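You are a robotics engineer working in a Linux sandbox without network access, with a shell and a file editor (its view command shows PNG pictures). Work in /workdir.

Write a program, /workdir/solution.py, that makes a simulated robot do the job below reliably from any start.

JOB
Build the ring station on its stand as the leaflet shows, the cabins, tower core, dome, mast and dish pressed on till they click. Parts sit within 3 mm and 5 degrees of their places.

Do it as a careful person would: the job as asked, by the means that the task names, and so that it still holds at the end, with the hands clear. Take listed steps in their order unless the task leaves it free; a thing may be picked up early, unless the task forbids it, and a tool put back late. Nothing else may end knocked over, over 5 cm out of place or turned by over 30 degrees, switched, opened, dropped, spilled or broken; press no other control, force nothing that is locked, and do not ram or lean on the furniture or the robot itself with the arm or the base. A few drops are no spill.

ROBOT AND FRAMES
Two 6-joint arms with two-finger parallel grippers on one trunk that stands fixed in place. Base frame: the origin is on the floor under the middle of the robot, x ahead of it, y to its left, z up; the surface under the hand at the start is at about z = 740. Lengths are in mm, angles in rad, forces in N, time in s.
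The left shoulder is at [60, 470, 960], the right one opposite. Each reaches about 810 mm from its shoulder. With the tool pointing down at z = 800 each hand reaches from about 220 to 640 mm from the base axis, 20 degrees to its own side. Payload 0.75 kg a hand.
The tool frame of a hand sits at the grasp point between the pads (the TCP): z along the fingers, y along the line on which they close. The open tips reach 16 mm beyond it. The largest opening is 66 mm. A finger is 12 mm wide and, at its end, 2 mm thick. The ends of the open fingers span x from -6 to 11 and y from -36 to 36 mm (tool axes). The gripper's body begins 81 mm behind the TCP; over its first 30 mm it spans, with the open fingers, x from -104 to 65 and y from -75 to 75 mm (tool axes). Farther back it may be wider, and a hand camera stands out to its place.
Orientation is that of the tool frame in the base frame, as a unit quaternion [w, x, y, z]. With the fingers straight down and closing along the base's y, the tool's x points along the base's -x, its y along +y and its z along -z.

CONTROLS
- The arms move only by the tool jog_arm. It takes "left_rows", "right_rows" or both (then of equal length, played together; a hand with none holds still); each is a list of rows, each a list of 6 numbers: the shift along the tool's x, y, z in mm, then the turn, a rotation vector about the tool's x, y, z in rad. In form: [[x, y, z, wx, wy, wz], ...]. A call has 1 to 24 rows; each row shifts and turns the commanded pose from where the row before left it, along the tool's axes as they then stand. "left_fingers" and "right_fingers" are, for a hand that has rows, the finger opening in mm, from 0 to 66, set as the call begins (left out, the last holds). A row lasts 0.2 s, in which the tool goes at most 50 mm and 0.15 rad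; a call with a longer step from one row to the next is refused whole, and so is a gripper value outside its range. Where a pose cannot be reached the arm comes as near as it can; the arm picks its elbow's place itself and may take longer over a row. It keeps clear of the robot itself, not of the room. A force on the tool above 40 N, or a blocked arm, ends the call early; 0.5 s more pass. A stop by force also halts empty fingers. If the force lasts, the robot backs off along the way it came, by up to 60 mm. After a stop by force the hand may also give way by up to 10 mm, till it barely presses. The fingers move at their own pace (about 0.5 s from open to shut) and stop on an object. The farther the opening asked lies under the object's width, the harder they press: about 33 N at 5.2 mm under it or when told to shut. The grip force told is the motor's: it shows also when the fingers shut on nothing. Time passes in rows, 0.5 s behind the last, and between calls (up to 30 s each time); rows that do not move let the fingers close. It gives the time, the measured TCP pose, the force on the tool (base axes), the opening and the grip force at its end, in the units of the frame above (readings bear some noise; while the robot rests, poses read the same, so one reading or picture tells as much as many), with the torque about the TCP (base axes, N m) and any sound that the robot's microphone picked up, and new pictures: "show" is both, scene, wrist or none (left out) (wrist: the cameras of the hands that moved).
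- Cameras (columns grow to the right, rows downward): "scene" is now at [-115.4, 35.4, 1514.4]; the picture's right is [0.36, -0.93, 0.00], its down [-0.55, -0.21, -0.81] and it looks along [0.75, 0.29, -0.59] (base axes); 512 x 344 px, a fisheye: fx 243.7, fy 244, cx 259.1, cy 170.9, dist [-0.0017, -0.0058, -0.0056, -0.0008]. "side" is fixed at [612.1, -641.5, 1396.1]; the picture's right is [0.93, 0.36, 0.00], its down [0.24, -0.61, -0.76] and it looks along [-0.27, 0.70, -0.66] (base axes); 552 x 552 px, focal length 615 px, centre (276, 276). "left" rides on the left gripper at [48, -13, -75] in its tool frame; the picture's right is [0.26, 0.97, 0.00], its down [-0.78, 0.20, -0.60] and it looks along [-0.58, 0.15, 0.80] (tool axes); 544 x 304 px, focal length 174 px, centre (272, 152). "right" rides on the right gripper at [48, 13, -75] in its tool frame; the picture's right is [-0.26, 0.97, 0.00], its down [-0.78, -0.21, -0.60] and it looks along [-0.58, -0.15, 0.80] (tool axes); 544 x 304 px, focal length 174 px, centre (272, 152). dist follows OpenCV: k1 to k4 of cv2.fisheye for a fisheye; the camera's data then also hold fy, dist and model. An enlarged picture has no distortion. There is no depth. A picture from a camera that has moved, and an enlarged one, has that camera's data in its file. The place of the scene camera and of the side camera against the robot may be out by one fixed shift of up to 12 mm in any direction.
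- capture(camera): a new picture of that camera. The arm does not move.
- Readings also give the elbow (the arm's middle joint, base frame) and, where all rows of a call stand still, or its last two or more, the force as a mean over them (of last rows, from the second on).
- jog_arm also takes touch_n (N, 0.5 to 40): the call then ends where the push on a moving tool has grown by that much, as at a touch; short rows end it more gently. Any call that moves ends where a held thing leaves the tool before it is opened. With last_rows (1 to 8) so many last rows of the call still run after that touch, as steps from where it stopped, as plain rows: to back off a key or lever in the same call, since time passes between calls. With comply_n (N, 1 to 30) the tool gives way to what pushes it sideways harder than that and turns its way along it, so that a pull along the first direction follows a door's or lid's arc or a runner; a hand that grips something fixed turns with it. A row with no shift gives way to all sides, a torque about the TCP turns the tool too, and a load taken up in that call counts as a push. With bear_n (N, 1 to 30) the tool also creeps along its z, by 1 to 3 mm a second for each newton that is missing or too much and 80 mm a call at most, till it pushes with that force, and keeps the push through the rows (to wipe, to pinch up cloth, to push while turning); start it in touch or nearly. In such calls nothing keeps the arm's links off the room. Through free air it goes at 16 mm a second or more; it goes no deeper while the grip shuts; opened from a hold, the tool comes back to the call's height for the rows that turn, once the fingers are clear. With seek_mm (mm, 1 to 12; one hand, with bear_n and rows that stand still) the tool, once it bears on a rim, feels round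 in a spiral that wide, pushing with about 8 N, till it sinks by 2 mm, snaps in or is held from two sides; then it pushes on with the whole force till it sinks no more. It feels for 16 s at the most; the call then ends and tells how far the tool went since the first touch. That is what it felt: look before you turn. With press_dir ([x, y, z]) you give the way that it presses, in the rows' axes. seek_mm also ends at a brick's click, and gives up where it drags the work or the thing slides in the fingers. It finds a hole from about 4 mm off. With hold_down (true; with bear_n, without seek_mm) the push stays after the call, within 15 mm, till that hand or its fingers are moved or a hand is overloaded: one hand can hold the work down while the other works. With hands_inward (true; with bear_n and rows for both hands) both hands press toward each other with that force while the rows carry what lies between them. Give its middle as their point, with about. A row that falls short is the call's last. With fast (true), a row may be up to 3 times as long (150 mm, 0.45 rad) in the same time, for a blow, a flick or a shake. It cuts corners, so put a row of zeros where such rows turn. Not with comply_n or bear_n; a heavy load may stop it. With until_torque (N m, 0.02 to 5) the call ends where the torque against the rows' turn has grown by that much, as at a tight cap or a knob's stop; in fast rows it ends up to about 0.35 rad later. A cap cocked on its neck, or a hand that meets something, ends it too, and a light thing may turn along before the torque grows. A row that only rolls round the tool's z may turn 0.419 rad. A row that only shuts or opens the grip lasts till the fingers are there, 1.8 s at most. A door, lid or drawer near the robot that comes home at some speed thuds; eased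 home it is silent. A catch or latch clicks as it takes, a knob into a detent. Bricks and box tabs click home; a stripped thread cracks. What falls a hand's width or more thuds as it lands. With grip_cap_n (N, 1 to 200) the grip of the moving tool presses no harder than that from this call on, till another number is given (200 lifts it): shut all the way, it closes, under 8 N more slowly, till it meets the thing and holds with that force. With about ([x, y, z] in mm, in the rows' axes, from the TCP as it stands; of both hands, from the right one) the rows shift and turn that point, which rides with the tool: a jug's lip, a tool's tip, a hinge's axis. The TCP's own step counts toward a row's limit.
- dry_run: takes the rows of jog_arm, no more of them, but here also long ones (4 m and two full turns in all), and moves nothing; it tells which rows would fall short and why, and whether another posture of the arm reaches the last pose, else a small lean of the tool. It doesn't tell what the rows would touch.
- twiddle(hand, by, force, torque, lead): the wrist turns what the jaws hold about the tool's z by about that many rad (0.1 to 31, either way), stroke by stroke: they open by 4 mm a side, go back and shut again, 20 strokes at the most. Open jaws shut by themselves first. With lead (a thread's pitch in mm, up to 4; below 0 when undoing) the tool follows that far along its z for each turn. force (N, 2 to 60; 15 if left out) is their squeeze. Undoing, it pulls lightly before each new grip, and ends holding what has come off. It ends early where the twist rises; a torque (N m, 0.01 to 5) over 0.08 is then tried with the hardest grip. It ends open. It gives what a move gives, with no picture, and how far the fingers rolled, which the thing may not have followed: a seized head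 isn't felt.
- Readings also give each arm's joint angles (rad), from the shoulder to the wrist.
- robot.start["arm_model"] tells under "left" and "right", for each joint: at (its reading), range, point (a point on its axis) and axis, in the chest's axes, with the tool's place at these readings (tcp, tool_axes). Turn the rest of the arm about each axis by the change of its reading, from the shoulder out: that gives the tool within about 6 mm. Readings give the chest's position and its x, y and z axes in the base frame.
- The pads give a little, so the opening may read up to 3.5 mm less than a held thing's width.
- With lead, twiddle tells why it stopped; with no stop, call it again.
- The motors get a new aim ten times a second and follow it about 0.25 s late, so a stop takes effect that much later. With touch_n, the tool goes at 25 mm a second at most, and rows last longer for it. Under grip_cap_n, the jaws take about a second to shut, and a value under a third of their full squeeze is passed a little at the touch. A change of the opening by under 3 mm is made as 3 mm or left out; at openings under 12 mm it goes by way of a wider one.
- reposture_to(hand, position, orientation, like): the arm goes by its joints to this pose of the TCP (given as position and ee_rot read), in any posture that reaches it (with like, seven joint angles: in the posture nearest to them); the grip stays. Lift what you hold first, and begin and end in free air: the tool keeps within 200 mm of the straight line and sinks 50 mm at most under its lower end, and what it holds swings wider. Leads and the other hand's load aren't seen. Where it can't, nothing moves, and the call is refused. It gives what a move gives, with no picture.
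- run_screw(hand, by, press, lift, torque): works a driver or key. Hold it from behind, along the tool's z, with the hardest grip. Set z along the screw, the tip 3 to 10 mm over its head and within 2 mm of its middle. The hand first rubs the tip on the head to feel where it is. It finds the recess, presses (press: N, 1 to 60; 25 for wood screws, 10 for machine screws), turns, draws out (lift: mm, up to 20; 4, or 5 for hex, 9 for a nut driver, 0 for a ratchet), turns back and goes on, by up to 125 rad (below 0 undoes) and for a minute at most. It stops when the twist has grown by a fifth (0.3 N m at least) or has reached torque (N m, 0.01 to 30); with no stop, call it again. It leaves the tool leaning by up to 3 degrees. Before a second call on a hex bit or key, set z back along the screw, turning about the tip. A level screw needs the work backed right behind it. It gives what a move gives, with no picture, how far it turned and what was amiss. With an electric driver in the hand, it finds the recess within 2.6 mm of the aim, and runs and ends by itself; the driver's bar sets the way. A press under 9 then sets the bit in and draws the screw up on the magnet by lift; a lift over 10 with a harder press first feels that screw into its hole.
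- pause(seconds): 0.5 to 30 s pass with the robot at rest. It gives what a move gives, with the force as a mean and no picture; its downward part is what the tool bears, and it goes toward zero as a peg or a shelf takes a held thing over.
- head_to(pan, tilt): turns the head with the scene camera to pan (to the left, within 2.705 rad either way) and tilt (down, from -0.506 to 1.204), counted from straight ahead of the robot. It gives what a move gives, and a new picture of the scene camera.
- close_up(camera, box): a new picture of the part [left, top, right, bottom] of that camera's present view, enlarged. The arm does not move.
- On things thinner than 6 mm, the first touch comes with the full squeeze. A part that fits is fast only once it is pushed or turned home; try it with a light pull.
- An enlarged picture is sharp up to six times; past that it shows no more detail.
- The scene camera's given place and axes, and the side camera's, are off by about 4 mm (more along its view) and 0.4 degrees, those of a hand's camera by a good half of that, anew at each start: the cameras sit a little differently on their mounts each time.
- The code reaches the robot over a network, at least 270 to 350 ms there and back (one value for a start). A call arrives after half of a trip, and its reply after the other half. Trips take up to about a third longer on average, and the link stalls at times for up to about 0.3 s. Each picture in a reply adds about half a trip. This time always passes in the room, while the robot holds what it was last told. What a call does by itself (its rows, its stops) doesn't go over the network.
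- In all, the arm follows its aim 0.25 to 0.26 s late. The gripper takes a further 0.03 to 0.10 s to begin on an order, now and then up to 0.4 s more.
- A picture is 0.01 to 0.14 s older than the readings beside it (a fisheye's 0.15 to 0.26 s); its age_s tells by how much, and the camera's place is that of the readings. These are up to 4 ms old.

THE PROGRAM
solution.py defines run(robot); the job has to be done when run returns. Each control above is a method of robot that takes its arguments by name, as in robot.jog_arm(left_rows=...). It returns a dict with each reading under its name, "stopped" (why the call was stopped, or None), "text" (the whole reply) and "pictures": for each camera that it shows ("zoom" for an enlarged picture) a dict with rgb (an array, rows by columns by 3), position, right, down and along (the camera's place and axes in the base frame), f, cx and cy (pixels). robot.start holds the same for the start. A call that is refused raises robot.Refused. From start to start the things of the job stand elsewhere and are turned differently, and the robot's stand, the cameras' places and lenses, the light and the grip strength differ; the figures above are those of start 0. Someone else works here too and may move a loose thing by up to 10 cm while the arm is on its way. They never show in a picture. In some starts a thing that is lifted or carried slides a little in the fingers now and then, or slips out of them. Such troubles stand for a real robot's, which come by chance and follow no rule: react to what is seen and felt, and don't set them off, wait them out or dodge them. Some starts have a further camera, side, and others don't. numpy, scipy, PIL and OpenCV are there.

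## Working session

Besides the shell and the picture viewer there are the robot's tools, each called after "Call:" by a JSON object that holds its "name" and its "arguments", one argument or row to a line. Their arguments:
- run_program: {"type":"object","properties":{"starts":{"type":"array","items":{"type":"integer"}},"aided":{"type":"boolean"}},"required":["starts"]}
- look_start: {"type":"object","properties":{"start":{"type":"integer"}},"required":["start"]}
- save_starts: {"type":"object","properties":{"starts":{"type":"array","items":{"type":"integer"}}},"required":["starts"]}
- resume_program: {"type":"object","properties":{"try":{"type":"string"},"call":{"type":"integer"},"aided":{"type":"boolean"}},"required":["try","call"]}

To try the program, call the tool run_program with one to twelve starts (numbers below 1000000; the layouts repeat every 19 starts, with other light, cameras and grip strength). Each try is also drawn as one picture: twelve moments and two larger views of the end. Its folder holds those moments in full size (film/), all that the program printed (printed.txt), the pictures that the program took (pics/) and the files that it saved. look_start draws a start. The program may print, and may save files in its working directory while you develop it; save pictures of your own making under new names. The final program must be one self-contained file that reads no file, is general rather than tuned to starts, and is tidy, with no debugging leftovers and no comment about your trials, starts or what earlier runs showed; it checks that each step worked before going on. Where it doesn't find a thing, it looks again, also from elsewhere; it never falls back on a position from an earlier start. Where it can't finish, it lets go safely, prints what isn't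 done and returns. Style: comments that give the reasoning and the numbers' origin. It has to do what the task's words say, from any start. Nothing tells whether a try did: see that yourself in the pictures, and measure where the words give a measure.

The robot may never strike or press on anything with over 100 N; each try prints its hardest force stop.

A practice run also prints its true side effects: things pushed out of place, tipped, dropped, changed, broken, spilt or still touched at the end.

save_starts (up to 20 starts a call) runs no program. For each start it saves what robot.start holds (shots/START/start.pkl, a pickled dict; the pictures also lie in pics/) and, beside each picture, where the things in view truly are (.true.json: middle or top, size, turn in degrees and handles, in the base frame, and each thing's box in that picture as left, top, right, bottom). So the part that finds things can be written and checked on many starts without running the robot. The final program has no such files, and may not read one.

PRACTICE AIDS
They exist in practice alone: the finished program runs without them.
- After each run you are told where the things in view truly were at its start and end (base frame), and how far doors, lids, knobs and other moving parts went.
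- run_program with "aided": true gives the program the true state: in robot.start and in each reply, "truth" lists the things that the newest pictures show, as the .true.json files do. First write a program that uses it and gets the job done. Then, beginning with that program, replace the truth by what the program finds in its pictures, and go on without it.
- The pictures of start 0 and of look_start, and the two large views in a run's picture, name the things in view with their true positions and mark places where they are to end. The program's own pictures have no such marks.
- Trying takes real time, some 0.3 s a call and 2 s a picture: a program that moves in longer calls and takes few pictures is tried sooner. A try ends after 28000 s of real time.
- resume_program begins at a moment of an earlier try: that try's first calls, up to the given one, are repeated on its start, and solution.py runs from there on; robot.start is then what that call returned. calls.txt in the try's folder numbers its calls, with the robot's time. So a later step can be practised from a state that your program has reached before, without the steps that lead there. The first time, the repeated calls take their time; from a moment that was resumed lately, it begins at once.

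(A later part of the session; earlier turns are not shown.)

```bash
cd /workdir; cat src/e_scene.py
```

```text
from d_arm import *
from scipy.spatial import cKDTree

# ---------------------------------------------------------------------------------------------
# What is on the table, as the head camera finds it
# ---------------------------------------------------------------------------------------------

TABLE = 740.
TRAY_FLOOR = 5.
NEAR_TILES = [(x, y) for x in (350, 640) for y in (270, -60, -390)]
ALL_TILES = NEAR_TILES + [(x, y) for x in (350, 640) for y in (590, -710)] + [(870, 400), (870, -450)]


class Kind:
    """What all parts of one kind share. A part's frame has its origin under it and z up as built.

    rests are the ways it can lie, the usual one first. symmetry counts the turns about z after which
    it looks the same. pinches are the places to hold it by: (middle, closing line, width, how far the
    fingertips reach past the middle, cost). entry is how far above its place it meets its pegs or its
    hole, and top the height at which fingertips can press on it, with their opening."""

    def __init__(self, name, paint, count, rests, symmetry, pinches=(), entry=0, top=None, clicks=False):
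        self.name, self.paint, self.count, self.symmetry, self.pinches = name, paint, count, symmetry, pinches
        self.entry, self.top, self.clicks = entry, top, clicks
        self.shape, self.sketch = SHAPES[name], SKETCHES[name]
        self.skin = self.shape.skin(2 if count else 10 if name == 'leaflet' else 3)
        self.tree = cKDTree(self.skin)
        self.middle, self.half = (self.skin.min(0) + self.skin.max(0)) / 2, np.ptp(self.skin, axis=0) / 2
        self.radius = norm(self.skin - self.middle, axis=1).max()
        self.spins = np.array([about_z(2 * PI * k / symmetry) for k in range(symmetry)])
        self.rests = []
        for R in rests:
            T = R @ shift(*-self.middle)
            self.rests.append(shift(0, 0, -carry(T, self.skin)[:, 2].min()) @ T)
        self.free_rests = self.rests[name == 'panel':]       # a panel stands only in a holder

    def tumbles(self):
        """Poses with the part's middle at the origin and turned in all ways, some 20 degrees apart."""
        n = 240 if self.symmetry == ROUND else 110       # its axis runs through a spiral that covers the sphere evenly
        spins = np.arange(0, 2 * PI / self.symmetry - .01, rad(20))
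        return [about_z(2.4 * k) @ about_y(np.arccos(1 - 2 * k / (n - 1))) @ about_z(a) @ shift(*-self.middle) for k in range(n) for a in spins]

    def lying(self, T):
        """Which rest the pose T is nearest to, and all poses that look like T and lie in that way."""
        poses, ups = T @ self.spins, np.array([R[2, :3] for R in self.rests])
        if self.symmetry == ROUND:       # a round part's x axis is put where the rests have it
            poses = T @ about_z(np.arctan2(-T[2, 1], -T[2, 0])) @ self.spins
        alike = poses[:, 2, :3] @ ups.T
        k = alike.max(0).argmax()
        return k, poses if abs(ups[k][2]) > .99 else poses[[alike[:, k].argmax()]]


FLAT, OVER = pose(), about_x(PI)
ROUND = 24      # a round part counts as having this many equal headings
ACROSS, ALONG, THROUGH = (0, 1, 0), (1, 0, 0), (0, 0, 1)
KINDS = {k.name: k for k in [
    Kind('stand', GREY, 0, [FLAT], 2),
    Kind('ring_tray', SLATE, 0, [FLAT], 1),
    Kind('tower_tray', SLATE, 0, [FLAT], 1),
    Kind('leaflet', 0, 0, [FLAT], 1),
    Kind('cabin', ORANGE, 4, [FLAT, about_x(PI / 2), OVER, about_y(PI / 2)], 2,
         [((0, 0, 10), ACROSS, 19.7, 6, 0), ((0, 0, 10), ALONG, 41.5, 6, .5), ((14, 0, 10), ACROSS, 19.7, 4, 6), ((-14, 0, 10), ACROSS, 19.7, 4, 6)]
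         + [((x, 0, 9.5), THROUGH, 19, 4, 6) for x in (0, 14, -14)], 9, (18.5, 0), True),
    Kind('segment', WHITE, 4, [FLAT, OVER], 1,
         [((80.6 * np.cos(a) - 80, 80.6 * np.sin(a), 4.75), (np.cos(a), np.sin(a), 0), 17, 3.5, 4 * a * a)
          for a in rad([0, 10, -10, 20, -20, 29, -29])] + [((.6, 0, 4.75), THROUGH, 9.5, 5, 6)], 19, (9.5, 0)),
    Kind('deck', BLUE, 1, [FLAT, OVER], ROUND, [((0, 0, 5), ACROSS, 50, 3.5, 0), ((15, 0, 5), THROUGH, 10, 4, 6)], 19, (10, 22)),
    Kind('dish', YELLOW, 1, [FLAT, OVER, about_y(rad(52))], ROUND, [((0, 0, 16), ACROSS, 36, 5, 0)], 7, (13, 8), True),
    Kind('mast', RED, 1, [about_y(rad(96))], ROUND,
         [((0, 0, z), ACROSS, 9.6, 3.5, cost) for z, cost in ((22, 0), (27, .5), (18, 1))], 9, (42, 0), True),
    Kind('dome', WHITE, 1, [FLAT, about_y(rad(100)), OVER], ROUND, [((0, 0, 6), ACROSS, 34, 4.5, 0)], 9, (23, 5), True),
    Kind('panel', NAVY, 2, [FLAT, about_x(PI / 2)], 2,
         [((0, 0, 68), ACROSS, 3, 6, 0), ((10, 0, 71), ACROSS, 3, 4, 2), ((-10, 0, 71), ACROSS, 3, 4, 2),
          ((0, 0, 71), ALONG, 32, 4, .7), ((0, 0, 60), ALONG, 32, 5, .7), ((0, 0, 45), ALONG, 32, 5, 1)], 12, (76, 16)),
    Kind('core', GREY, 1, [about_y(PI / 2), FLAT], ROUND,
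         [((0, 0, 24), ACROSS, 28, 7, 0), ((0, 0, 38), ACROSS, 28, 5, 1), ((0, 0, 54), ACROSS, 9.9, 4, 3)], 14, (63, 0), True)]}

# The leaflet's steps: each kind with its places in the stand's frame.
STEPS = [('segment', [about_z(PI / 4 + k * PI / 2) @ shift(80, 0, 48) for k in range(4)]),
         ('cabin', [about_z(k * PI / 2) @ shift(80, 0, 58) @ about_z(PI / 2) for k in range(4)]),
         ('core', [shift(0, 0, 48)]),
         ('deck', [shift(0, 0, 92)]),
         ('dome', [shift(0, 0, 102)]),
         ('mast', [shift(0, 0, 116.5)]),
         ('dish', [shift(0, 0, 151.5)]),
         ('panel', [shift(48, 0, 48), shift(-48, 0, 48)])]


class Thing:
    def __init__(self, kind, T, merit=1.):
        self.kind, self.T, self.merit = kind, T, merit
        self.failed = []        # the hands and grasps that didn't hold it
        self.relays = self.looks = 0        # how often it has been set down, and looked at in vain
        self.place = None       # its pose in the stand's frame, once it is on it
        self.fallen = False     # whether it lies anyhow on other things, rather than in one of its rests
        self.clicked, self.home, self.high, self.pushes = False, False, 0., 0

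    def failures(self, arm, grasp):
        """The added cost of trying again what has failed before."""
        return sum(1 + 3 * (a is arm and norm(apart(g.G, grasp.G) * (1, 1, 1, 20, 20, 20)) < 8) for a, g in self.failed)

    @property
    def centre(self):
        return carry(self.T, self.kind.middle)

    def points(self):
        return carry(self.T, self.kind.skin)

    def overlaps(self, other):
        if norm(self.centre - other.centre) > self.kind.radius + other.kind.radius:
            return False
        return (other.kind.tree.query(carry(inv(other.T), self.points()))[0] < 3).mean() > .12


class Scene:
    """The stand, the trays, the leaflet, the loose parts and the parts built so far."""

    def __init__(self, robot):
        self.robot = robot
        self.stand, self.trays, self.leaflet = None, [], None
        self.loose, self.built = [], []
        self.phantoms = []                     # parts that a closer look didn't bear out
        self.station = SHAPES['stand']
        self.head = None
        self.slip = np.zeros(3)                # the head camera's true place less its stated one

    def station_without(self, thing):
        return SHAPES['stand'] + join(t.kind.shape.at(t.place) for t in self.built if t is not thing)

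    def put_on(self, thing, place):
        thing.place, thing.T = place, self.stand.T @ place
        thing.fallen, thing.clicked, thing.home, thing.pushes = False, False, False, 0
        self.built.append(thing)
        self.station = self.station_without(None)

    def forget(self, thing):
        """The thing is no longer where it was, on the table or on the stand."""
        (self.loose if thing.place is None else self.built).remove(thing)
        thing.place, self.station = None, self.station_without(None)

    def open_places(self, kind):
        return [p for p in dict(STEPS)[kind.name] if not any(t.kind is kind and np.array_equal(t.place, p) for t in self.built)]

    def due(self):
        """The kind of part that the leaflet wants next, or None."""
        return next((KINDS[name] for name, _ in STEPS if self.open_places(KINDS[name])), None)

    def floor(self, P):
        """The height of the table or tray under these points."""
        P = np.asarray(P)
        z = np.full(P.shape[:-1], TABLE)
        for tray in self.trays:
            inside = (np.abs(carry(inv(tray.T), P)[..., :2]) < tray.kind.half[:2]).all(-1)
            z = np.where(inside, TABLE + TRAY_FLOOR, z)
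        return z

    def inland(self, point):
        """How far a point lies inside the area that trays and stand span. That is surely table; its edges aren't known."""
        corners = [carry(t.T, np.array(rectangle(-1, 1, -1, 1, 0)) * t.kind.half) for t in self.trays]
        hull = cv2.convexHull(np.concatenate(corners + [carry(self.stand.T, circle(90, 0))])[:, :2].astype(np.float32))
        return cv2.pointPolygonTest(hull, (float(point[0]), float(point[1])), True)

    def holders(self):
        """The poses of panels that stand in the tower tray's two holders."""
        return [t.T @ shift(97, y, TRAY_FLOOR + 1) @ about_z(PI / 2) for t in self.trays if t.kind.name == 'tower_tray' for y in (-45, 45)]

    def holder_of(self, kind, T):
        near = [H for H in self.holders() if kind.name == 'panel' and norm(carry(H, kind.middle) - carry(T, kind.middle)) < 20]
        return near[0] if near else None

    def resting(self, kind, T):
        """T set flat on the table or tray, in the way of lying that it is nearest to."""
        holder = self.holder_of(kind, T)
        if holder is not None:
            return holder
        rest, (T, *_) = kind.lying(T)
        up, middle = T[:3, :3] @ kind.rests[rest][2, :3], carry(T, kind.middle)
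        R = turn(unit(np.cross(up, UP)) * angle(up, UP)) @ T[:3, :3]
        return pose(R, (*middle[:2], self.floor(middle) + carry(kind.rests[rest], kind.middle)[2])) @ shift(*-kind.middle)

    def photograph(self, spots):
        """A sharp view from the head, pieced together from enlargements round these spots on the table."""
        if self.head is None:
            self.head = View(self.robot.head_to(pan=-.05, tilt=.9)['pictures']['scene'])
        tiles = []
        for x, y in spots:
            C = carry(inv(self.head.camera), (x, y, TABLE))
            off = np.hypot(*C[:2])
            u, v = self.head.c + self.head.f * np.arctan2(off, C[2]) * C[:2] / off      # the fisheye's projection
            tiles.append(View(self.robot.close_up(camera='scene', box=[u - 52, v - 52, u + 52, v + 52])['pictures']['zoom']))
        view = mosaic(tiles, 1000.)      # about a pixel to the millimetre, which the search is made for
        return view.variant(shift(*self.slip) @ view.camera)

    def correct_slip(self, d):
        """The head camera has turned out to stand d from where it was taken to, and so has all that it saw."""
        self.slip = self.slip + d
        for thing in [self.stand, self.leaflet] + self.trays + self.loose:
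            if thing:
                thing.T = shift(*d) @ thing.T

    def drop_on_floor(self, view, T, kind, height):
        """T slid along the line of sight until the part's middle is at that height."""
        centre = carry(T, kind.middle)
        return shift(*view.on_level(view.project(centre), height) - centre) @ T

    def find_large(self, view, kind, shape, spots, headings, reach):
        """The stand, a tray or the leaflet: the best match near any of the spots."""
        tries = []
        for spot in spots:
            piece = view.around(carry(shift(*spot), kind.middle), kind.radius + reach)
            tries += [(*sweep(shape, shift(*spot) @ about_z(a), piece, reach), piece) for a in headings]
        fits = []
        for _, T, piece in sorted(tries, key=lambda t: -t[0])[:4]:
            T = self.drop_on_floor(view, T, kind, TABLE + kind.middle[2])
            fits.append(Fit(shape, [piece], T, doubt(T, (15, 15, 6 if self.stand is None else 1), (.3, .3, 4))))
        return max(fits, key=lambda f: f.score)

    def find_stand(self, view):
        """Its black foot is the darkest large patch on the table."""
        dark = -cv2.blur(np.log(view.rgb[::4, ::4].max(2).astype(np.float32) + 10), (22, 18))
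        P = view.on_level(np.stack(np.meshgrid(np.arange(dark.shape[1]), np.arange(dark.shape[0])), -1) * 4, TABLE)
        dark -= cv2.blur(dark, (50, 50)) + 9 * ((P[..., 0] < 300) | (P[..., 0] > 720) | (np.abs(P[..., 1] + 60) > 400))
        spots = []
        for _ in range(3):
            spots.append(P.reshape(-1, 3)[dark.argmax()])
            dark[norm(P - spots[-1], axis=-1) < 80] = -99
        fit = self.find_large(view, KINDS['stand'], self.station, spots, np.arange(0, 2 * PI if self.built else PI, rad(6)), 45)
        if fit.match < .5:
            raise Trouble('the stand is not to be seen')
        return fit.T

    def first_survey(self):
        view = self.photograph(NEAR_TILES)
        T = self.find_stand(view)
        # The stand's size in the picture tells how far the camera is off along its line of sight.
        along = unit(T[:3, 3] - view.camera[:3, 3])
        self.slip = along * (TABLE - T[2, 3]) / along[2]
        view = view.variant(shift(*self.slip) @ view.camera)
        self.stand = Thing(KINDS['stand'], level(shift(*self.slip) @ T))
        y = T[1, 3]
        for name, spots in (('ring_tray', [(450, y + 250)]), ('tower_tray', [(450, y - 240)]), ('leaflet', [(660, y - 120), (660, y + 30)])):
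            fit = self.find_large(view, KINDS[name], SKETCHES[name], [(*s, TABLE) for s in spots], rad(np.arange(-16, 17, 2.5)), 140)
            if fit.match > .4:
                thing = Thing(KINDS[name], level(fit.T))
                if name == 'leaflet':
                    self.leaflet = thing
                else:
                    self.trays.append(thing)
        self.find_parts(view)

    def judge(self, view, kind, T, cov):
        """Fits a part near T. Its merit, up to 1, tells how well its edges and its colour are borne out."""
        piece = view.around(carry(T, kind.middle), kind.radius + 15)
        fit = Fit(kind.sketch, [piece], T, cov, first=1)
        mask = cv2.erode(piece.silhouette(kind.sketch, fit.T), np.ones((2, 2))) > 0
        filled = piece.likeness(kind.paint)[mask].mean() if mask.any() else 0
        return Thing(kind, fit.T, (fit.match + fit.rim) / 2 * min(1, .25 + 1.5 * filled) * fit.count / (fit.count + 3))

    def heat(self, view, kind, solids, outlines):
        """How many edges of the kind's colour lie round each pixel, outside the solids and off the known outlines."""
        free = view.rgb.any(2) * (1 - view.mask(view.cover[view.cover[:, :, 2].max(1) < 150]))       # less the hand's own fingers
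        for shape, T in solids:
            free[view.silhouette(shape, T) > 0] = 0
        for shape, T in outlines:
            for u in Contour(shape, T, view, 5000).u:
                cv2.circle(free, (round(u[0]), round(u[1])), 3, 0, -1)
        edges = view.once('edges', lambda: norm(np.dstack(view.slopes(1.)), axis=2))
        heat = edges ** 2 / (edges ** 2 + .04 ** 2) * view.likeness(kind.paint) * cv2.erode(free, np.ones((7, 7)))
        return cv2.GaussianBlur(heat.astype(np.float32), (0, 0), 8)

    def seeds(self, view, kind, count, within):
        """The pixels most likely to show a part of that kind on the table."""
        solids = self.solids() + [(SHAPES['leaflet'], self.leaflet.T @ shift(0, 0, 6))] * bool(self.leaflet)
        heat = self.heat(view, kind, solids, [(t.kind.shape, t.T) for t in self.trays])[::4, ::4].copy()
        P = view.on_level(np.stack(np.meshgrid(np.arange(heat.shape[1]), np.arange(heat.shape[0])), -1) * 4, TABLE)
        heat[(P[..., 0] < 240) | (np.hypot(P[..., 0] - 60, np.abs(P[..., 1]) - 470) > 780) | (np.abs(P[..., 1]) > 750)] = 0
        out = []
        while len(out) < count and heat.max() > .015:
            v, u = np.unravel_index(heat.argmax(), heat.shape)
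            out += [(4 * u, 4 * v)] * (self.inland(P[v, u]) > -within)
            cv2.circle(heat, (int(u), int(v)), int(3 + kind.radius / 7), 0, -1)
        return out

    def candidates(self, view, kind, seed, rests):
        """The best fits of a part that lies, in one of these ways, at about that pixel."""
        tries, reach = [], 12 + kind.radius * .6
        for rest in rests:
            height = carry(rest, kind.middle)[2]
            spot = view.on_level(seed, TABLE + TRAY_FLOOR + height) - height * UP
            piece = view.around(spot + height * UP, kind.radius + reach)
            same = kind.symmetry if abs(rest[2, 2]) > .99 else 1
            for a in np.arange(0, 2 * PI / same - .01, rad(10 if kind.radius > 40 else 15)):
                tries.append((*sweep(kind.sketch, shift(*spot) @ about_z(a) @ rest, piece, reach), height))
        out = []
        for score, T, height in sorted(tries, key=lambda t: -t[0])[:4 * len(rests) + 8 * (kind.count == 1)]:
            T = self.drop_on_floor(view, T, kind, self.floor(carry(T, kind.middle)) + height)
            out.append(self.judge(view, kind, T, doubt(T, (8, 8, 2), (5, 5, 12))))
        return out

    def find_parts(self, view, within=170):
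        """Confirms the trays and the loose parts in a view, then searches up to within mm outside them for the other parts."""
        for tray in self.trays:
            if view.shows(tray.points()[::50] + 12 * UP) > .7:
                self.refit_tray(view, tray)
        view = view.variant(cover=self.furniture())
        for thing in self.loose[:]:
            if not thing.fallen and view.shows(thing.points()[::10] + 3 * UP) > .7:
                new = self.judge(view, thing.kind, thing.T, doubt(thing.T, (5, 5, 1), (2, 2, 5)))
                if new.merit < .3 or norm(new.centre - thing.centre) > 14:
                    self.forget(thing)
                elif new.merit > .45:
                    thing.T = self.resting(thing.kind, new.T)
        # Clear matches in the usual way of lying are taken first, so that they can't be mistaken for others.
        for most_rests, least_merit in ((1, .5), (4, .4)):
            for kind in (k for k in KINDS.values() if self.missing(k)):
                if kind.name == 'panel' and most_rests == 1:
                    found, least = [self.judge(view, kind, H, doubt(H, (3, 3, .5), 1)) for H in self.holders()], .35
                else:
                    seeds, least = self.seeds(view, kind, 2 + 3 * self.missing(kind), within), least_merit
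                    found = [t for seed in seeds for t in self.candidates(view, kind, seed, kind.free_rests[:most_rests])]
                for thing in sorted(found, key=lambda t: -t.merit):
                    if thing.merit > least and self.missing(kind) and self.credible(thing):
                        thing.T = self.resting(kind, thing.T)
                        self.loose.append(thing)

    def find_fallen(self, views, kind, point):
        """Searches round a point, which the views show from several sides, for a part that lies there in any way."""
        known = self.solids() + [(t.kind.shape, t.T) for t in self.trays]
        views = [v.variant(cover=known) for v in views]
        grid = np.mgrid[-112:113:4, -112:113:4, 4:120:4].reshape(3, 57, -1).transpose(1, 2, 0) + (*point[:2], TABLE)
        heats = [sample(self.heat(v, kind, [], known), v.project(grid)) for v in views]
        heat, found = np.mean(np.sqrt(heats), 0), []
        for _ in range(3):
            k = np.unravel_index(heat.argmax(), heat.shape)
            pieces = [views[n].around(grid[k], 2 * kind.radius + 15) for n in np.argsort([-h[k] for h in heats])]
            heat[norm(grid - grid[k], axis=2) < 12 + kind.radius / 2] = 0
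            # Sliding the part's picture in one view after another settles its place; the worse turns drop out on the way.
            tries = [(0, shift(*grid[k]) @ R) for R in kind.tumbles()]
            for piece, keep in zip(pieces[:3] + pieces[:1], (150, 60, 30, 10)):
                swept = [(score, *sweep(kind.sketch, T, piece, 12 + kind.radius * .7)) for score, T in tries]
                tries = sorted([(a + b, T) for a, b, T in swept], key=lambda t: -t[0])[:keep]
            for _, T in tries:
                for _ in range(2):
                    T = Fit(kind.sketch, pieces, T, doubt_from(T, T @ shift(*kind.middle), 5, 10)).T
                # The views disagree by a millimetre or two, so each judges for itself.
                merits = sorted(self.judge(v, kind, T, doubt(T, 1, .5)).merit for v in views)
                found.append(Thing(kind, T, np.mean(merits[-3:])))
                found[-1].fallen = differ(T, self.resting(kind, T), 5, 7)
            best = max((t for t in found if self.credible(t)), key=lambda t: t.merit, default=None)
            if best and best.merit > .6:
                break
        if best and best.merit > .45:
            self.loose.append(best)

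    def credible(self, thing):
        mistaken = any(t.kind is thing.kind and t.fallen == thing.fallen and norm(t.centre - thing.centre) < 12 for t in self.phantoms)
        return not mistaken and not any(map(thing.overlaps, self.loose + self.built))

    def refit_tray(self, view, tray):
        fit = Fit(tray.kind.shape, [view], tray.T, doubt(tray.T, (4, 4, .7), (.2, .2, 1.5)))
        if fit.match > .5 and fit.count > 150:
            tray.T = level(fit.T)
        return fit

    def refresh(self, view):
        """Brings the trays and the parts that a close view shows into line with it, so that the gaps between them are right."""
        for tray in self.trays:
            self.refit_tray(view.variant(cover=self.solids()), tray)
        for thing in self.loose:
            if not thing.fallen and view.shows(thing.points()[::10]) > .5:
                T = self.resting(thing.kind, thing.T)
                fit = Fit(thing.kind.shape, [view.variant(cover=self.beside(thing))], T, doubt(T, (4, 4, 1), (1, 1, 6)))
                if fit.match > .6 and fit.count > 30:
                    thing.T = self.resting(thing.kind, fit.T)

    def beside(self, thing):
        """All that may hide some of the thing."""
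        near = [t for t in self.loose + self.trays if t is not thing and norm(t.centre - thing.centre) < t.kind.radius + 110]
        return [(self.station_without(thing) if thing.place is not None else self.station, self.stand.T)] + [(t.kind.shape, t.T) for t in near]

    def stand_seen(self):
        """The stand's pose as the head camera has it now."""
        view = self.photograph([self.stand.T[:2, 3] + (25, 0)])
        fit = Fit(self.station, [view], self.stand.T, doubt(self.stand.T, (4, 4, .5), (.2, .2, 2)))
        return level(fit.T if fit.match > .55 else self.find_stand(self.photograph(NEAR_TILES)))

    def survey(self, tiles=NEAR_TILES, within=170):
        view = self.photograph(tiles)
        fit = Fit(self.station, [view.around(self.stand.centre, 170)], self.stand.T, doubt(self.stand.T, (4, 4, .5), (.2, .2, 2)))
        if fit.match < .55 or norm(fit.T[:2, 3] - self.stand.T[:2, 3]) > 5:
            self.move_stand(self.find_stand(view))
        self.find_parts(view, within)

    def move_stand(self, T):
        """The stand looks the same after half a turn; of the two, the pose nearer the last one is kept."""
        self.stand.T = level(T @ about_z(PI * (T[:3, 0] @ self.stand.T[:3, 0] < 0)))
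        for thing in self.built:
            thing.T = self.stand.T @ thing.place

    def missing(self, kind):
        return kind.count - sum(t.kind is kind for t in self.loose + self.built)

    def lacks(self):
        return any(self.missing(kind) for kind in KINDS.values())

    def furniture(self):
        return [(self.station, self.stand.T)] + [(t.kind.shape, t.T) for t in self.trays]

    def solids(self):
        return [(self.station, self.stand.T)] + [(t.kind.shape, t.T) for t in self.loose]


def level(T):
    """T set flat on the table."""
    return shift(T[0, 3], T[1, 3], TABLE) @ about_z(np.arctan2(T[1, 0], T[0, 0]))
```

```bash
cd /workdir; cat src/f_plan.py
```

```text
from e_scene import *

# ---------------------------------------------------------------------------------------------
# Planning: which hand takes which part how, so that it can also put it in its place
# ---------------------------------------------------------------------------------------------

# The hand in the tool's frame. A finger's sections: z, x from and to, y from and to (outward from its pad).
FINGER = np.array([[-81, -19, 19, 8, 28], [-58, -19, 25, 8, 29], [-48, -19, 23, 8, 29], [-37, -19.5, 19.5, 4.9, 24.2],
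                   [15.6, -2, 9, 0, 2.6]])
# Its body, wrist, camera housing and camera, each as its least and its greatest corner.
BOXES = np.array([[(-36, -75, -111), (36, 75, -81)], [(-42, -50, -230), (42, 50, -111)],
                  [(-106, -24, -135), (-36, 24, -88)], [(36, -27, -105), (66, 27, -68)]], float)
CORNERS = np.array([[(b[i, 0], b[j, 1], b[k, 2]) for i in (0, 1) for j in (0, 1) for k in (0, 1)] for b in BOXES]).reshape(-1, 3)
BODY_ROOM = 5.      # the body keeps this much more room than the fingertips, being farther from where the camera aims
PLAY = 4.           # room between each open finger and the part as the hand comes down
RELEASE = 3.        # and as it lets go
SIGHT = unit(TIP - (48, 0, -75))        # from the hand's camera to its fingertips


def hand_gap(P, narrow, wide):
    """About how far the nearest of the points (tool frame) is from the hand, while it opens from narrow to wide."""
    gap = 50.
    x, y, z = P[(np.abs(P[:, 0]) < 50) & (P[:, 2] > -81) & (P[:, 2] < 60)].T
    if len(x):
        x0, x1, y0, y1 = (np.interp(z, FINGER[:, 0], FINGER[:, k]) for k in range(1, 5))
        gap = np.max([x0 - x, x - x1, y0 + narrow / 2 - np.abs(y), np.abs(y) - y1 - wide / 2, z - 15.6], 0).min()
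    P = P[P[:, 2] < -30]
    for low, high in BOXES if len(P) else ():
        gap = min(gap, np.maximum(low - P, P - high).max(1).min() - BODY_ROOM)
    return gap


def tightness(gap, least=-1.):
    return np.inf if gap < least else max(0, 2.5 - gap) ** 2 / 2


class Space:
    """Everything that a hand or a carried part could run into, as points."""

    def __init__(self, scene, *without):
        self.scene = scene
        things = [scene.stand, scene.leaflet] + scene.trays + scene.loose + scene.built
        if scene.missing(KINDS['panel']):       # a panel that was overlooked would be the worst thing to run into
            things += [Thing(KINDS['panel'], H) for H in scene.holders()] * (scene.due() is not KINDS['panel'])
        P = np.concatenate([t.points() for t in things if t and t not in without])
        self.P = P[P[:, 2] > TABLE + TRAY_FLOOR + 1.5]
        self.tree, self.from_above = cKDTree(self.P), cKDTree(self.P[:, :2])
        self.coarse = self.P[np.unique(np.round(self.P / 8), axis=0, return_index=True)[1]]

    def gap(self, T, narrow, wide, fine=True):
        """The room round a hand at T: to things, and to the table or tray under it."""
        near = self.P[np.abs(self.P - T[:3, 3]).max(1) < 70] if fine else self.P[:0]
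        gap = hand_gap(carry(inv(T), np.r_[near, self.coarse]), narrow, wide)
        tips = carry(T, [(x, y, 15.6) for x in (-2, 9) for y in (-wide / 2 - 2, wide / 2 + 2)])
        body = carry(T, CORNERS)
        return min(gap, (tips[:, 2] - self.scene.floor(tips)).min() + 1.5, body[:, 2].min() - TABLE - TRAY_FLOOR - BODY_ROOM)

    def part_gap(self, kind, T):
        return self.tree.query(carry(T, kind.skin[::5]), distance_upper_bound=40)[0].min()

    def crowding(self, kind, T):
        """What it costs to lower a part to T and lift it again. The ring overhangs, so the room counts as seen from above."""
        return 2 * tightness(self.from_above.query(carry(T, kind.skin[::5])[:, :2], distance_upper_bound=40)[0].min() / 7, 1)

    def cost(self, T, width, opening, least):
        """What it costs to have the hand come down to T and go up again, open round a part."""
        gap = np.inf
        for lift in (0, 12, 35):
            gap = min(gap, self.gap(shift(0, 0, lift) @ T, width + 1, opening))
            if gap < least:
                break
        return tightness(gap, least)


class Grasp:
    """G is the tool's pose in the part's frame.

    A skewed grasp comes in turned by skew, and the closing fingers swing the part round to match."""

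    def __init__(self, G, width, cost, middle=None, skew=np.eye(4), play=PLAY):
        self.G, self.width, self.cost, self.middle = G, width, cost, middle
        self.skew, self.opening = skew, min(width + 2 * play, 66)

    def varied(self, R, yaw, roll, lift, play):
        """For a part that lies as R says: skewed, less deep, or with the fingers opened less."""
        up = R[2, :3]
        skew = pose(turn(yaw * up) @ turn(roll * np.cross(self.G[:3, 1], up)), self.middle) @ shift(*-self.middle)
        new = Grasp(self.G, self.width, self.cost + 2 + 10 * yaw ** 2 + 40 * roll ** 2 + (lift > 0) + (play < PLAY),
                    self.middle, skew, play + 12 * abs(yaw) + 4 * abs(roll))
        tips = [(x, side * (new.opening / 2 + 2.4), 15.6) for x in (-1.1, 8.4) for side in (1, -1)]
        new.G = shift(*up * max(lift, 1.2 - carry(R @ skew @ self.G, tips)[:, 2].min())) @ self.G
        return new


def leaning(pinch, down, leans):
    """The tool's poses for a pinch, either way round, as it leans about the closing line from pointing down."""
    middle, line, _, depth, _ = pinch
    for y in (np.array(line, float), -np.array(line, float)):
        z = unit(down - (down @ y) * y)
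        for lean in leans:
            yield lean, pose(np.c_[np.cross(y, z), y, z], middle) @ about_y(lean) @ shift(*depth * UP - TIP)


def spares(kind, G, width):
    """Whether the hand at G keeps clear of the part that it is to take."""
    return hand_gap(carry(inv(G), kind.skin), width + 2 * PLAY, 66) > 0


@lru_cache(None)
def grasps(kind, rest):
    """The ways to hold a part that lies so, by the pinches that are level."""
    R, out = kind.rests[rest], []
    up = R[2, :3]
    for pinch in (p for p in kind.pinches if abs(up @ p[1]) < .2):
        middle, _, width, depth, cost = pinch
        for lean, G in leaning(pinch, -up, rad(np.arange(-91, 92, 7))):
            # The fingertips' lower corner stays a millimetre above the floor.
            lift = max(0, 1.2 - carry(R @ G, [(-1.1, 0, 15.6), (8.4, 0, 15.6)])[:, 2].min())
            G = shift(*lift * up) @ G
            if carry(R @ G, CORNERS)[:, 2].min() > BODY_ROOM + 2 and lift < depth - .3 and spares(kind, G, width):
                out.append(Grasp(G, width, cost + (lean / .8) ** 2 + 2 * (lift / depth) ** 2, np.array(middle, float)))
    return out


@lru_cache(None)
def all_grasps(kind):
    """For a part that lies anyhow: each pinch from every side."""
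    return [Grasp(G, p[2], p[4] + 1) for p in kind.pinches for _, G in leaning(p, np.roll(p[1], 1), rad(np.arange(0, 360, 12))) if spares(kind, G, p[2])]


@lru_cache(None)
def awkward_grasps(kind, rest, changes, free):
    """Grasps for a part that is hemmed in or barely in reach, with so many changes each. Only a free part can swing."""
    R, out = kind.rests[rest], []
    upright = abs(R[2, 2]) > .99
    yaws = (0, -.3, .3, -.6, .6) if free and not (kind.symmetry == ROUND and upright) else (0,)
    plain = sorted(grasps(kind, rest), key=lambda g: g.cost)[:120 // changes ** 2]
    for yaw, roll, lift, play in product(yaws, (0, -.12, .12, -.22, .22) if free else (0,), (0, 3.5), (PLAY, 2)):
        if (yaw != 0) + (roll != 0) + (lift != 0) + (play != PLAY) == changes:
            out += [g.varied(R, yaw, roll, lift, play) for g in plain]
    # A round part on its side has to be gripped beyond its axis.
    least = 1.2 if kind.symmetry == ROUND and not upright else -1
    return [g for g in out if (g.middle - carry(g.G, TIP)) @ R[2, :3] > least]


@lru_cache(None)
def presses(kind):
    """The ways to set the fingertips on top of a part, by their ends or, leaning, by their lower corners."""
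    (height, opening), out = kind.top, []
    for lean in rad(np.arange(-48, 49, 8)):
        G = shift(0, 0, height) @ DOWN @ about_y(lean) @ shift(*np.sign(lean) * np.array([4., 0, 0]) - TIP)
        if hand_gap(carry(inv(shift(0, 0, 2) @ G), kind.skin), opening, opening) > 0:
            out.append(Grasp(G, opening, 4 * lean * lean))
    return out


def on_edge(kind, grasp):
    """The least tilted pose in which a hand with that grasp can set a part on the table, so that it tips onto its underside.

    Up to 73 degrees its weight lies on that side. A part held off its middle would swing meanwhile."""
    G = grasp.G
    if norm(np.cross(carry(G, TIP) - kind.middle, G[:3, 1])) < 10 or abs(G[2, 1]) > .9:
        for tilt in rad([0, 25, -25, 45, -45, 55, -55, 65, -65, 73, -73]):
            T = pose(turn(tilt * unit(np.cross(G[:3, 2], UP) if abs(G[2, 1]) > .9 else G[:3, 1]))) @ shift(*-kind.middle)
            T = shift(0, 0, -carry(T, kind.skin)[:, 2].min()) @ T
            if carry(T @ G, CORNERS)[:, 2].min() > BODY_ROOM + TRAY_FLOOR + 2:
                return T


class Choices:
    """One hand's poses for each grasp (rows) of a part at each of some poses (columns), with their costs.

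    Reach is costed for all at once. Room is slow to reckon, so it is added only where a plan would use it."""

    def __init__(self, arm, space, grasps, poses, least=-1., above=0., picking=False):
        self.space, self.grasps, self.poses, self.least = space, grasps, poses, least
        self.arm, self.openings = arm, [g.opening if picking else g.width + 2 * RELEASE for g in grasps]
        self.tools = poses @ np.reshape([g.skew @ g.G if picking else g.G for g in grasps], (-1, 1, 4, 4))
        strain = np.maximum(arm.strain(self.tools), arm.strain(shift(0, 0, above) @ self.tools)) if above else arm.strain(self.tools)
        # The camera judges distance least well, so it should look down on the part rather than across.
        lean, slant = (np.arccos(np.clip(-self.tools[..., 2, :3] @ line, -1, 1)) for line in (UP, SIGHT))
        self.costs = strain + .5 * lean ** 2 + (2.5 if above else .7) * slant ** 2
        if picking:      # a hand that is already over the part had better not turn far
            near = norm(arm.tool()[:3, 3] - poses[0][:3, 3]) < 200
            self.costs += (1.5 if near else .1) * np.abs(arm.joints_for(self.tools) - arm.q)[..., 3:].max(-1)
        self.known = np.zeros(self.costs.shape, bool)

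    def shun_long_ways(self):
        """For a hand that holds the part already: every further swing is a chance to lose it."""
        if self.arm.held:
            self.costs += 3 * np.abs(self.arm.joints_for(self.tools) - self.arm.q).max(-1)
        return self

    def confirm(self, b, k):
        """True if that cost was final already."""
        if self.known[b, k]:
            return True
        self.known[b, k] = True
        self.costs[b, k] += self.space.cost(self.tools[b, k], self.grasps[b].width, self.openings[b], self.least)
        return False

    def best(self):
        """The final cost and the column of each grasp's best pose."""
        for b, row in enumerate(self.costs):
            while np.isfinite(row.min()) and not self.confirm(b, row.argmin()):
                pass
        return self.costs.min(1), self.costs.argmin(1)

    def winner(self, own):
        """The least cost of all, with each grasp's own added, and its row and column."""
        while self.costs.size:
            total = self.costs + np.reshape(own, (-1, 1))
            b, k = np.unravel_index(total.argmin(), total.shape)
            if np.isinf(total[b, k]) or self.confirm(b, k):
                return total[b, k], b, k
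        return np.inf, 0, 0


class Plan:
    """arm takes thing, which lies at source, by grasp and brings it to target: into its place, or else onto the table."""

    def __init__(self, cost, arm, thing, grasp, source, target, place):
        self.cost, self.arm, self.thing, self.grasp = cost, arm, thing, grasp
        self.source, self.target, self.place = source, target, place

    @property
    def tool(self):
        """The hand's pose for taking the thing."""
        return self.source @ self.grasp.skew @ self.grasp.G


def cheapest(plans):
    return min((p for p in plans if p and np.isfinite(p.cost)), key=lambda p: p.cost, default=None)


# The rests that a part may be set down in, with their costs, if not only its first. A round part on its side may roll.
RELAY_RESTS = {'core': {1: 0, 0: 2}, 'panel': {1: 0}, 'cabin': {0: 0, 1: 2}}


class Planner:
    def __init__(self, scene, arms):
        self.scene, self.arms = scene, arms
        self.least = -1.        # the least room round the fingers as they come down on a part
        self.blocked = []       # spots where a part could not be set down

    def picks(self, arm, thing, space):
        """The grasps by which that hand can take the thing, with their costs and the thing's pose for each."""
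        rest, poses = thing.kind.lying(thing.T)
        free, out = thing.place is None and not thing.fallen and self.scene.holder_of(thing.kind, thing.T) is None, []
        if norm(thing.centre - arm.shoulder) > STRETCH + HAND + 50:
            return out
        for changes, enough in ((0, 6), (1, 12), (2, 0)):
            options = awkward_grasps(thing.kind, rest, changes, free) if changes else grasps(thing.kind, rest)
            if thing.fallen and not changes:
                options, poses = options + all_grasps(thing.kind), thing.T @ thing.kind.spins
            costs, columns = Choices(arm, space, options, poses, self.least, picking=True).best()
            out += [(c + g.cost + thing.failures(arm, g), g, poses[k]) for c, g, k in zip(costs, options, columns) if np.isfinite(c)]
            out.sort(key=lambda pick: pick[0])
            if out and out[0][0] < enough:
                break
        return out

    def fittings(self, arm, kind, options, places, space):
        poses = np.concatenate([self.scene.stand.T @ place @ kind.spins for place in places])
        return Choices(arm, space, options, poses, least=.5, above=30)

    def direct(self, thing, arms, held=None, instead_of=None):
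        """The best way to take the thing and fit it in one go: into an open place, or into that of another part."""
        space, plans = Space(self.scene, thing, instead_of), []
        places = [instead_of.place] if instead_of else self.scene.open_places(thing.kind)
        for arm in arms:
            picks = held or self.picks(arm, thing, space)
            ends = self.fittings(arm, thing.kind, [p[1] for p in picks], places, space).shun_long_ways()
            cost, b, k = ends.winner([p[0] for p in picks])
            if np.isfinite(cost):
                plans.append(Plan(cost, arm, thing, *picks[b][1:], ends.poses[k], places[k // thing.kind.symmetry]))
        return cheapest(plans)

    def spots(self, thing, rest, space):
        """Poses on bare table or tray where a part might be set down. One that is not due keeps away from those that are."""
        shunned, out = [t.centre[:2] for t in self.scene.loose if t.kind is self.scene.due() is not thing.kind], []
        for spot in product(np.arange(310, 610, 20), np.arange(-480, 391, 20)):
            if self.scene.inland(spot) > 25 and space.from_above.query(spot)[0] > 16 and all(norm(p - spot) > 110 for p in shunned) \
                    and all(norm(p - spot) > 50 for p in self.blocked):
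                T = shift(*spot, self.scene.floor((*spot, 0)))
                out += [T @ about_z(k * PI / 12) @ thing.kind.rests[rest] for k in range(24)]
        return np.reshape(out, (-1, 4, 4))

    def relay_cost(self, thing):
        """Setting a part down and taking it anew; dearer each time, so that it doesn't go on for ever."""
        return 5. + 4 * thing.relays

    def by_relay(self, thing, arms, held=None):
        """The first half of the best way that sets the thing down once, for the other hand or another grasp."""
        kind, space, best = thing.kind, Space(self.scene, thing), None
        firsts = [(arm, held or self.picks(arm, thing, space)[:40]) for arm in arms]
        for rest, extra in RELAY_RESTS.get(kind.name, {0: 0}).items():
            spots, extra = self.spots(thing, rest, space), extra + self.relay_cost(thing)
            same = kind.symmetry if abs(kind.rests[rest][2, 2]) > .99 else 1
            halves = [[], []]
            for arm, picks in firsts:
                if picks and len(spots):
                    choices = Choices(arm, space, [p[1] for p in picks], spots, 1.).shun_long_ways()
                    halves[0].append((choices, np.array([p[0] for p in picks]), picks))
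            for arm in self.arms if halves[0] else ():
                options = grasps(kind, rest)
                costs = self.fittings(arm, kind, options, self.scene.open_places(kind), space).best()[0] + [g.cost for g in options]
                keep = [b for b in np.argsort(costs)[:25] if np.isfinite(costs[b])]
                if keep:
                    halves[1].append((Choices(arm, space, [options[b] for b in keep], spots, 1.), costs[keep], None))
            if not all(halves):
                continue
            crowding = np.full(len(spots) // same, np.nan)
            members = np.arange(len(spots)).reshape(-1, same, 24 // same).transpose(0, 2, 1).reshape(-1, same)
            for _ in range(1500):
                totals = [np.array([(c.costs + own[:, None]).min(0) for c, own, _ in half]) for half in halves]
                total = extra + sum(t.min(0)[members].min(1) for t in totals) + np.nan_to_num(crowding, nan=0, posinf=np.inf)
                n = total.argmin()
                if not total[n] < (best.cost if best else np.inf):
                    break
                if np.isnan(crowding[n]):
                    for m in np.argsort(total)[:40]:
                        crowding[m] = space.crowding(kind, spots[members[m, 0]])
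                    continue
                chosen = []
                for half, t in zip(halves, totals):
                    h, i = np.unravel_index(t[:, members[n]].argmin(), (len(half), same))
                    choices, own, picks = half[h]
                    chosen.append((choices, (choices.costs[:, members[n, i]] + own).argmin(), members[n, i], picks))
                if all([choices.confirm(b, k) for choices, b, k, _ in chosen]):
                    choices, b, k, picks = chosen[0]
                    best = Plan(total[n], choices.arm, thing, picks[b][1], picks[b][2], spots[k], None)
                    break
        return best

    def by_stand(self, things):
        """With no room on the table within both hands' reach, the stand can serve: a part that doesn't click moves
        on from an easy place to the hard one, and leaves its own to one of the things."""
        plans = []
        for old in self.scene.built:
            plan = old.kind is things[0].kind and not old.kind.clicks and self.direct(old, self.arms)
            after = plan and cheapest(self.direct(t, self.arms, instead_of=old) for t in things)
            if after:
                plan.cost += after.cost + self.relay_cost(old) + 5
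                plans.append(plan)
        return cheapest(plans)

    def by_clearing(self, things):
        """Sets down elsewhere a neighbour that keeps the hands from one of the things."""
        def open_to_hands(thing, *without):
            return any(p[0] < 8 for arm in self.arms for p in self.picks(arm, thing, Space(self.scene, thing, *without)))
        for thing in (t for t in things if not t.fallen and not open_to_hands(t)):
            for other in sorted(self.scene.loose, key=lambda t: norm(t.centre - thing.centre))[1:4]:
                plan = other.kind is not thing.kind and other.relays < 2 and open_to_hands(thing, other) and self.by_relay(other, self.arms)
                if plan:
                    return plan

    def aside(self, thing, arms, held=None, right_it=False):
        """Sets the thing down wherever there is room, away from where it lay and the nearer the middle the better.

        To right it, the hand takes it leaning far to one side and sets it on its edge leaning far to the other."""
        kind, space, plans = thing.kind, Space(self.scene, thing), []
        rest = 0 if right_it else 1 if kind.name == 'panel' else kind.lying(thing.T)[0]
        spots = self.spots(thing, rest, space)
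        middles = spots[:, :3, :3] @ kind.middle + spots[:, :3, 3]
        extra = norm(middles - (380, 0, TABLE), axis=1) / 100 + 9 * (norm(middles - thing.centre, axis=1) < 60) + 30
        extra += [space.crowding(kind, T) for T in spots]
        for arm in arms:
            picks = [(*p, on_edge(kind, p[1]) if right_it else kind.rests[rest]) for p in held or self.picks(arm, thing, space)]
            picks = [(cost, g, source, inv(kind.rests[rest]) @ T) for cost, g, source, T in picks if T is not None][:40 if right_it else 10]
            choices = Choices(arm, space, [Grasp(tilt @ g.G, 60 if right_it else g.width, 0) for _, g, _, tilt in picks], spots, 1.)
            choices.shun_long_ways().costs += extra
            cost, b, k = choices.winner([p[0] for p in picks])
            if np.isfinite(cost):
                plans.append(Plan(cost, arm, thing, *picks[b][1:3], spots[k] @ picks[b][3], None))
        return cheapest(plans)

    def last_resort(self, thing, arms, held=None):
        """Rights a part that lies the wrong way up, or else sets it aside."""
        wrong = thing.T[2, 2] < .4 and thing.kind.name in ('segment', 'deck', 'dome', 'dish')
        return wrong and self.aside(thing, arms, held, True) or self.aside(thing, arms, held)

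    def move(self, thing, arm):
        """That hand's best move with the thing."""
        best = self.direct(thing, [arm]) if thing.kind is self.scene.due() else None
        if thing.place is None and (best is None or best.cost > self.relay_cost(thing) + 4):
            best = cheapest([best, self.by_relay(thing, [arm])]) or self.last_resort(thing, [arm])
        return best

    def plan(self, things):
        """The best next move toward fitting one of the things, or None. The roundabout ways are tried only if need be."""
        if not things:
            return None
        best = cheapest(self.direct(t, self.arms) for t in things)
        for thing in sorted(things, key=lambda t: len(t.failed)):
            if best is None or best.place is not None and best.cost > self.relay_cost(thing) + 4:
                best = cheapest([best, self.by_relay(thing, self.arms)])
        if best is None or best.cost > 14:
            best = cheapest([best, self.by_stand(things)])
        return best or self.by_clearing(things) or cheapest(self.last_resort(t, self.arms) for t in things)

    def onward(self, arm, hopeful=True):
        """How to go on with a part in the hand, as it sits there: into its place, or else down somewhere.

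        If it has slid too far for that, it is set down as if it had not, and the table pushes it straight."""
        held, thing = arm.held, arm.held.thing
        now = Grasp(inv(held.P), held.width, 0)
        best = hopeful and thing.kind is self.scene.due() and self.direct(thing, [arm], [(0, now, None)])
        for way in (self.by_relay, self.last_resort):
            for grasp in (now, held.grasp):
                best = best or way(thing, [arm], [(0, grasp, None)])
        return best or Plan(0, arm, thing, held.grasp, None, held.source, None)

    def pressing(self, thing):
        """A hand and its pose for pressing on a part that stands on its pegs."""
        space, options = Space(self.scene, thing), presses(thing.kind)
        # On a panel's thin top both fingertips have to stand crosswise, or they slide off.
        poses = np.array([thing.T @ about_z(k * PI / 12) for k in ((5, 6, 7, 17, 18, 19) if thing.kind.name == 'panel' else range(24))])
        winners = [Choices(arm, space, options, poses, .5, 30).winner([g.cost for g in options]) for arm in self.arms]
        return cheapest(Plan(cost, arm, thing, options[b], None, poses[k], thing.place) for arm, (cost, b, k) in zip(self.arms, winners))
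```

```bash
cd /workdir; ls runs/029_start23/dbg | head -30; cat dev/devrun.py; cat dev/dv.py
```

```text
0298_inspect.jpg
0298_inspect.pkl
0313_before.pkl
0329_station.jpg
0329_station.pkl
0345_before.pkl
0345_station.jpg
0345_station.pkl
0361_station.jpg
0361_station.pkl
0377_station.jpg
0377_station.pkl
"""dev only: runs the Builder with logging, overlays and checkpoints"""
from dv import *
import h_build, g_job, traceback, glob, copyreg
from h_build import *
from rec import Rec
class Stop(Exception): pass
copyreg.pickle(Kind,lambda k:(kind_of,(k.name,)))
def kind_of(n): return KINDS[n]
def run(robot,stop=None,resume=None,hook=None,most=6,drops=None):
    R=Rec(robot);os.makedirs('dbg',exist_ok=True);Builder.MOST_TROUBLES=most
    def truth_note(word):
        tt=getattr(R,'last_truth',None);b=B[0] if B else None
        if not tt or b is None: return ()
        arm=[x for x in b.arms if x.held]
        if word in('held','lined up','relaxed') and arm: kind=arm[0].held.kind;c=carry(arm[0].tool()@arm[0].held.P,kind.middle)
        elif word=='placed' and b.scene.built: kind=b.scene.built[-1].kind;c=b.scene.built[-1].centre
        else: return ()
        same=[t for t in tt if NAME.get(t['name'])==kind.name];st=[t for t in tt if t['name']=='station stand']
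        if not same or not st: return ()
        t=min(same,key=lambda t:norm(t['centre']-c));off=np.r_[st[0]['centre'][:2]-b.scene.stand.T[:2,3],0]
        return ('true',np.round(t['centre']-c-off,1),'t',t['tilt'])
    B=[]
    def say(*a,show=None,keep=None):
        if keep:
            vs,sc,pt=keep;vs=[v.variant() for v in vs];r,sc.robot=sc.robot,None
            for v in vs: v.kept={}
            pickle.dump((vs,sc,pt,getattr(R,'last_truth',None)),open('dbg/%04d_%s.pkl'%(R.n,a[0]),'wb'));sc.robot=r
        R.say(*a,*truth_note(a[0]))
        if show:
            v,items=show
            cv2.imwrite('dbg/%04d_%s.jpg'%(R.n,a[0]),draw(v,items,2),[1,80])
            w=v.variant();w.kept={};w.cover=w.cover.astype(np.float32);pickle.dump((w,items),open('dbg/%04d_%s.pkl'%(R.n,a[0]),'wb')) if KEEP else None
    h_build.say=g_job.say=say
    def wire(b,r):
        b.robot=b.scene.robot=r
        for a in b.arms: a.robot=r;a.reply={k:v for k,v in a.reply.items() if k!='pictures'}
    def checkpoint(b,name):
        wire(b,None);pickle.dump(b,open('ck%d.pkl'%R.n,'wb'));wire(b,R);R.say('== checkpoint',name,len(b.scene.built),'cpu %.0f'%time.process_time())
        if stop and stop(b,name): raise Stop
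    Builder.checkpoint=checkpoint
    if drops:
        # drops: kind -> list of distances from the stand's axis at which the fingers open in mid-carry
        jog0=Arm.jog
        def jog(arm,rows,opening=None):
            todo=arm.held and drops.get(arm.held.kind.name)
            if todo and opening is None:
                T=arm.tool();c=B[0].scene.stand.T[:2,3]
                for k,row in enumerate(rows):
                    T=nudge(T,np.array(row))
                    if norm(T[:2,3]-c)<todo[0] and T[2,3]>790:
                        todo.pop(0);R.say('DROP',arm.held.kind.name,T[:3,3],'r %.0f'%norm(T[:2,3]-c))
                        if k>1: jog0(arm,rows[:k-1])
                        jog0(arm,rows[max(k-1,0):k+1],arm.opening+6);jog0(arm,[[0]*6]*3,0);arm.aim=arm.q
                        drops['last']=arm.held.kind.name
                        raise Trouble('injected drop')
            jog0(arm,rows,opening)
        Arm.jog=jog
        take0=Builder.take_stock
        def take(b):
            take0(b)
            if drops.get('last'):
                tt=R.r.capture(camera='scene').get('truth',[]);R.n+=1;c=b.scene.stand.T[:3,3]
                R.say('LANDED',[(np.round(t['centre']-c),round(norm((t['centre']-c)[:2])),t['tilt']) for t in tt if NAME.get(t['name'])==drops['last']]);drops['last']=None
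        Builder.take_stock=take
    try:
        if resume:
            b=pickle.load(open(resume,'rb'));wire(b,R);R.n=int(resume.split('ck')[-1][:-4])
        else:
            b=Builder(R)
        B.append(b)
        if hook: hook(b,R)
        else: b.build();b.finish();print(b.undone());R.say('undone',b.undone())
    except Stop: pass
    except Exception: R.say(traceback.format_exc());print(traceback.format_exc()[-600:])
    import resource
    R.say('end cpu %.0f mem %.0f'%(time.process_time(),resource.getrusage(0).ru_maxrss/1024))
KEEP=True
import sys,pickle,time,os
os.environ.setdefault('OMP_NUM_THREADS','1');os.environ.setdefault('OPENBLAS_NUM_THREADS','1')
sys.path[:0]=['/workdir/src','/workdir']
from c_vis import *
import mont
np.set_printoptions(precision=2,suppress=True,linewidth=200)
NAME={'station stand':'stand','ring segment':'segment','cabin':'cabin','tower core':'core','deck ring':'deck','dome':'dome','mast':'mast','radar dish':'dish','solar panel':'panel'}
def draw(view,items,up=1,most=900):
    I=cv2.resize(view.rgb[...,::-1],None,fx=up,fy=up,interpolation=cv2.INTER_CUBIC).copy()
    for k,(shape,T) in enumerate(items):
        c=Contour(shape,T,view,most)
        for x,y in (c.u+.5)*up: I[int(y),int(x)]=[(0,255,0),(255,0,255),(0,255,255),(255,255,0)][k%4]
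    return I
def nominal(h):
    sg=1 if h=='right' else -1
    R=np.array([[-.257*sg,-.776,-.576],[.966,-.206*sg,-.153*sg],[0,-.596,.803]]);return pose(Rotation.from_matrix(R).as_matrix(),[47.65,12.7*sg,-74.8])
def truth_poses(t):
    k=NAME[t['name']];y=rad(t['yaw']);c=shift(*t['centre'])
    if k=='stand': return [shift(*t['centre'][:2],740)@about_z(y)]
    if k=='segment': return [c@about_z(y+np.pi/2)@shift(8,0,-5)]
    if k=='cabin': return [c@about_z(y+np.pi/2)@shift(0,0,-9)]
    h=t['size'][2]
    if t['tilt']>30: return [c@about_z(y+j*np.pi/12)@about_y(rad(t['tilt']))@shift(0,0,-h/2) for j in (range(24) if k=='mast' else (0,6,12,18))]
    return [c@about_z(y)@shift(0,0,-h/2)]
def compare(things,TT,off=(0,0,0)):
    out=[]
    for t in TT:
        k=NAME[t['name']];c=np.array(t['centre'])
        C=[x for x in things if x.kind.name==k]
        if k=='stand': continue
        if not C: out.append(k+' MISSING');continue
        x=min(C,key=lambda x:norm(x.centre-c));d=x.centre+off-c;tilt=np.degrees(np.arccos(x.T[2,2]))
        out.append('%s %.2f d%.0f z%.0f t%.0f%s'%(k[:3],getattr(x,'merit',0),norm(d[:2]),d[2],tilt-t['tilt'],' BAD' if norm(d)>7 or abs(tilt-t['tilt'])>15 else ''))
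    return '|'.join(out)
```

View /workdir/runs/029_start23/dbg/0298_inspect.jpg

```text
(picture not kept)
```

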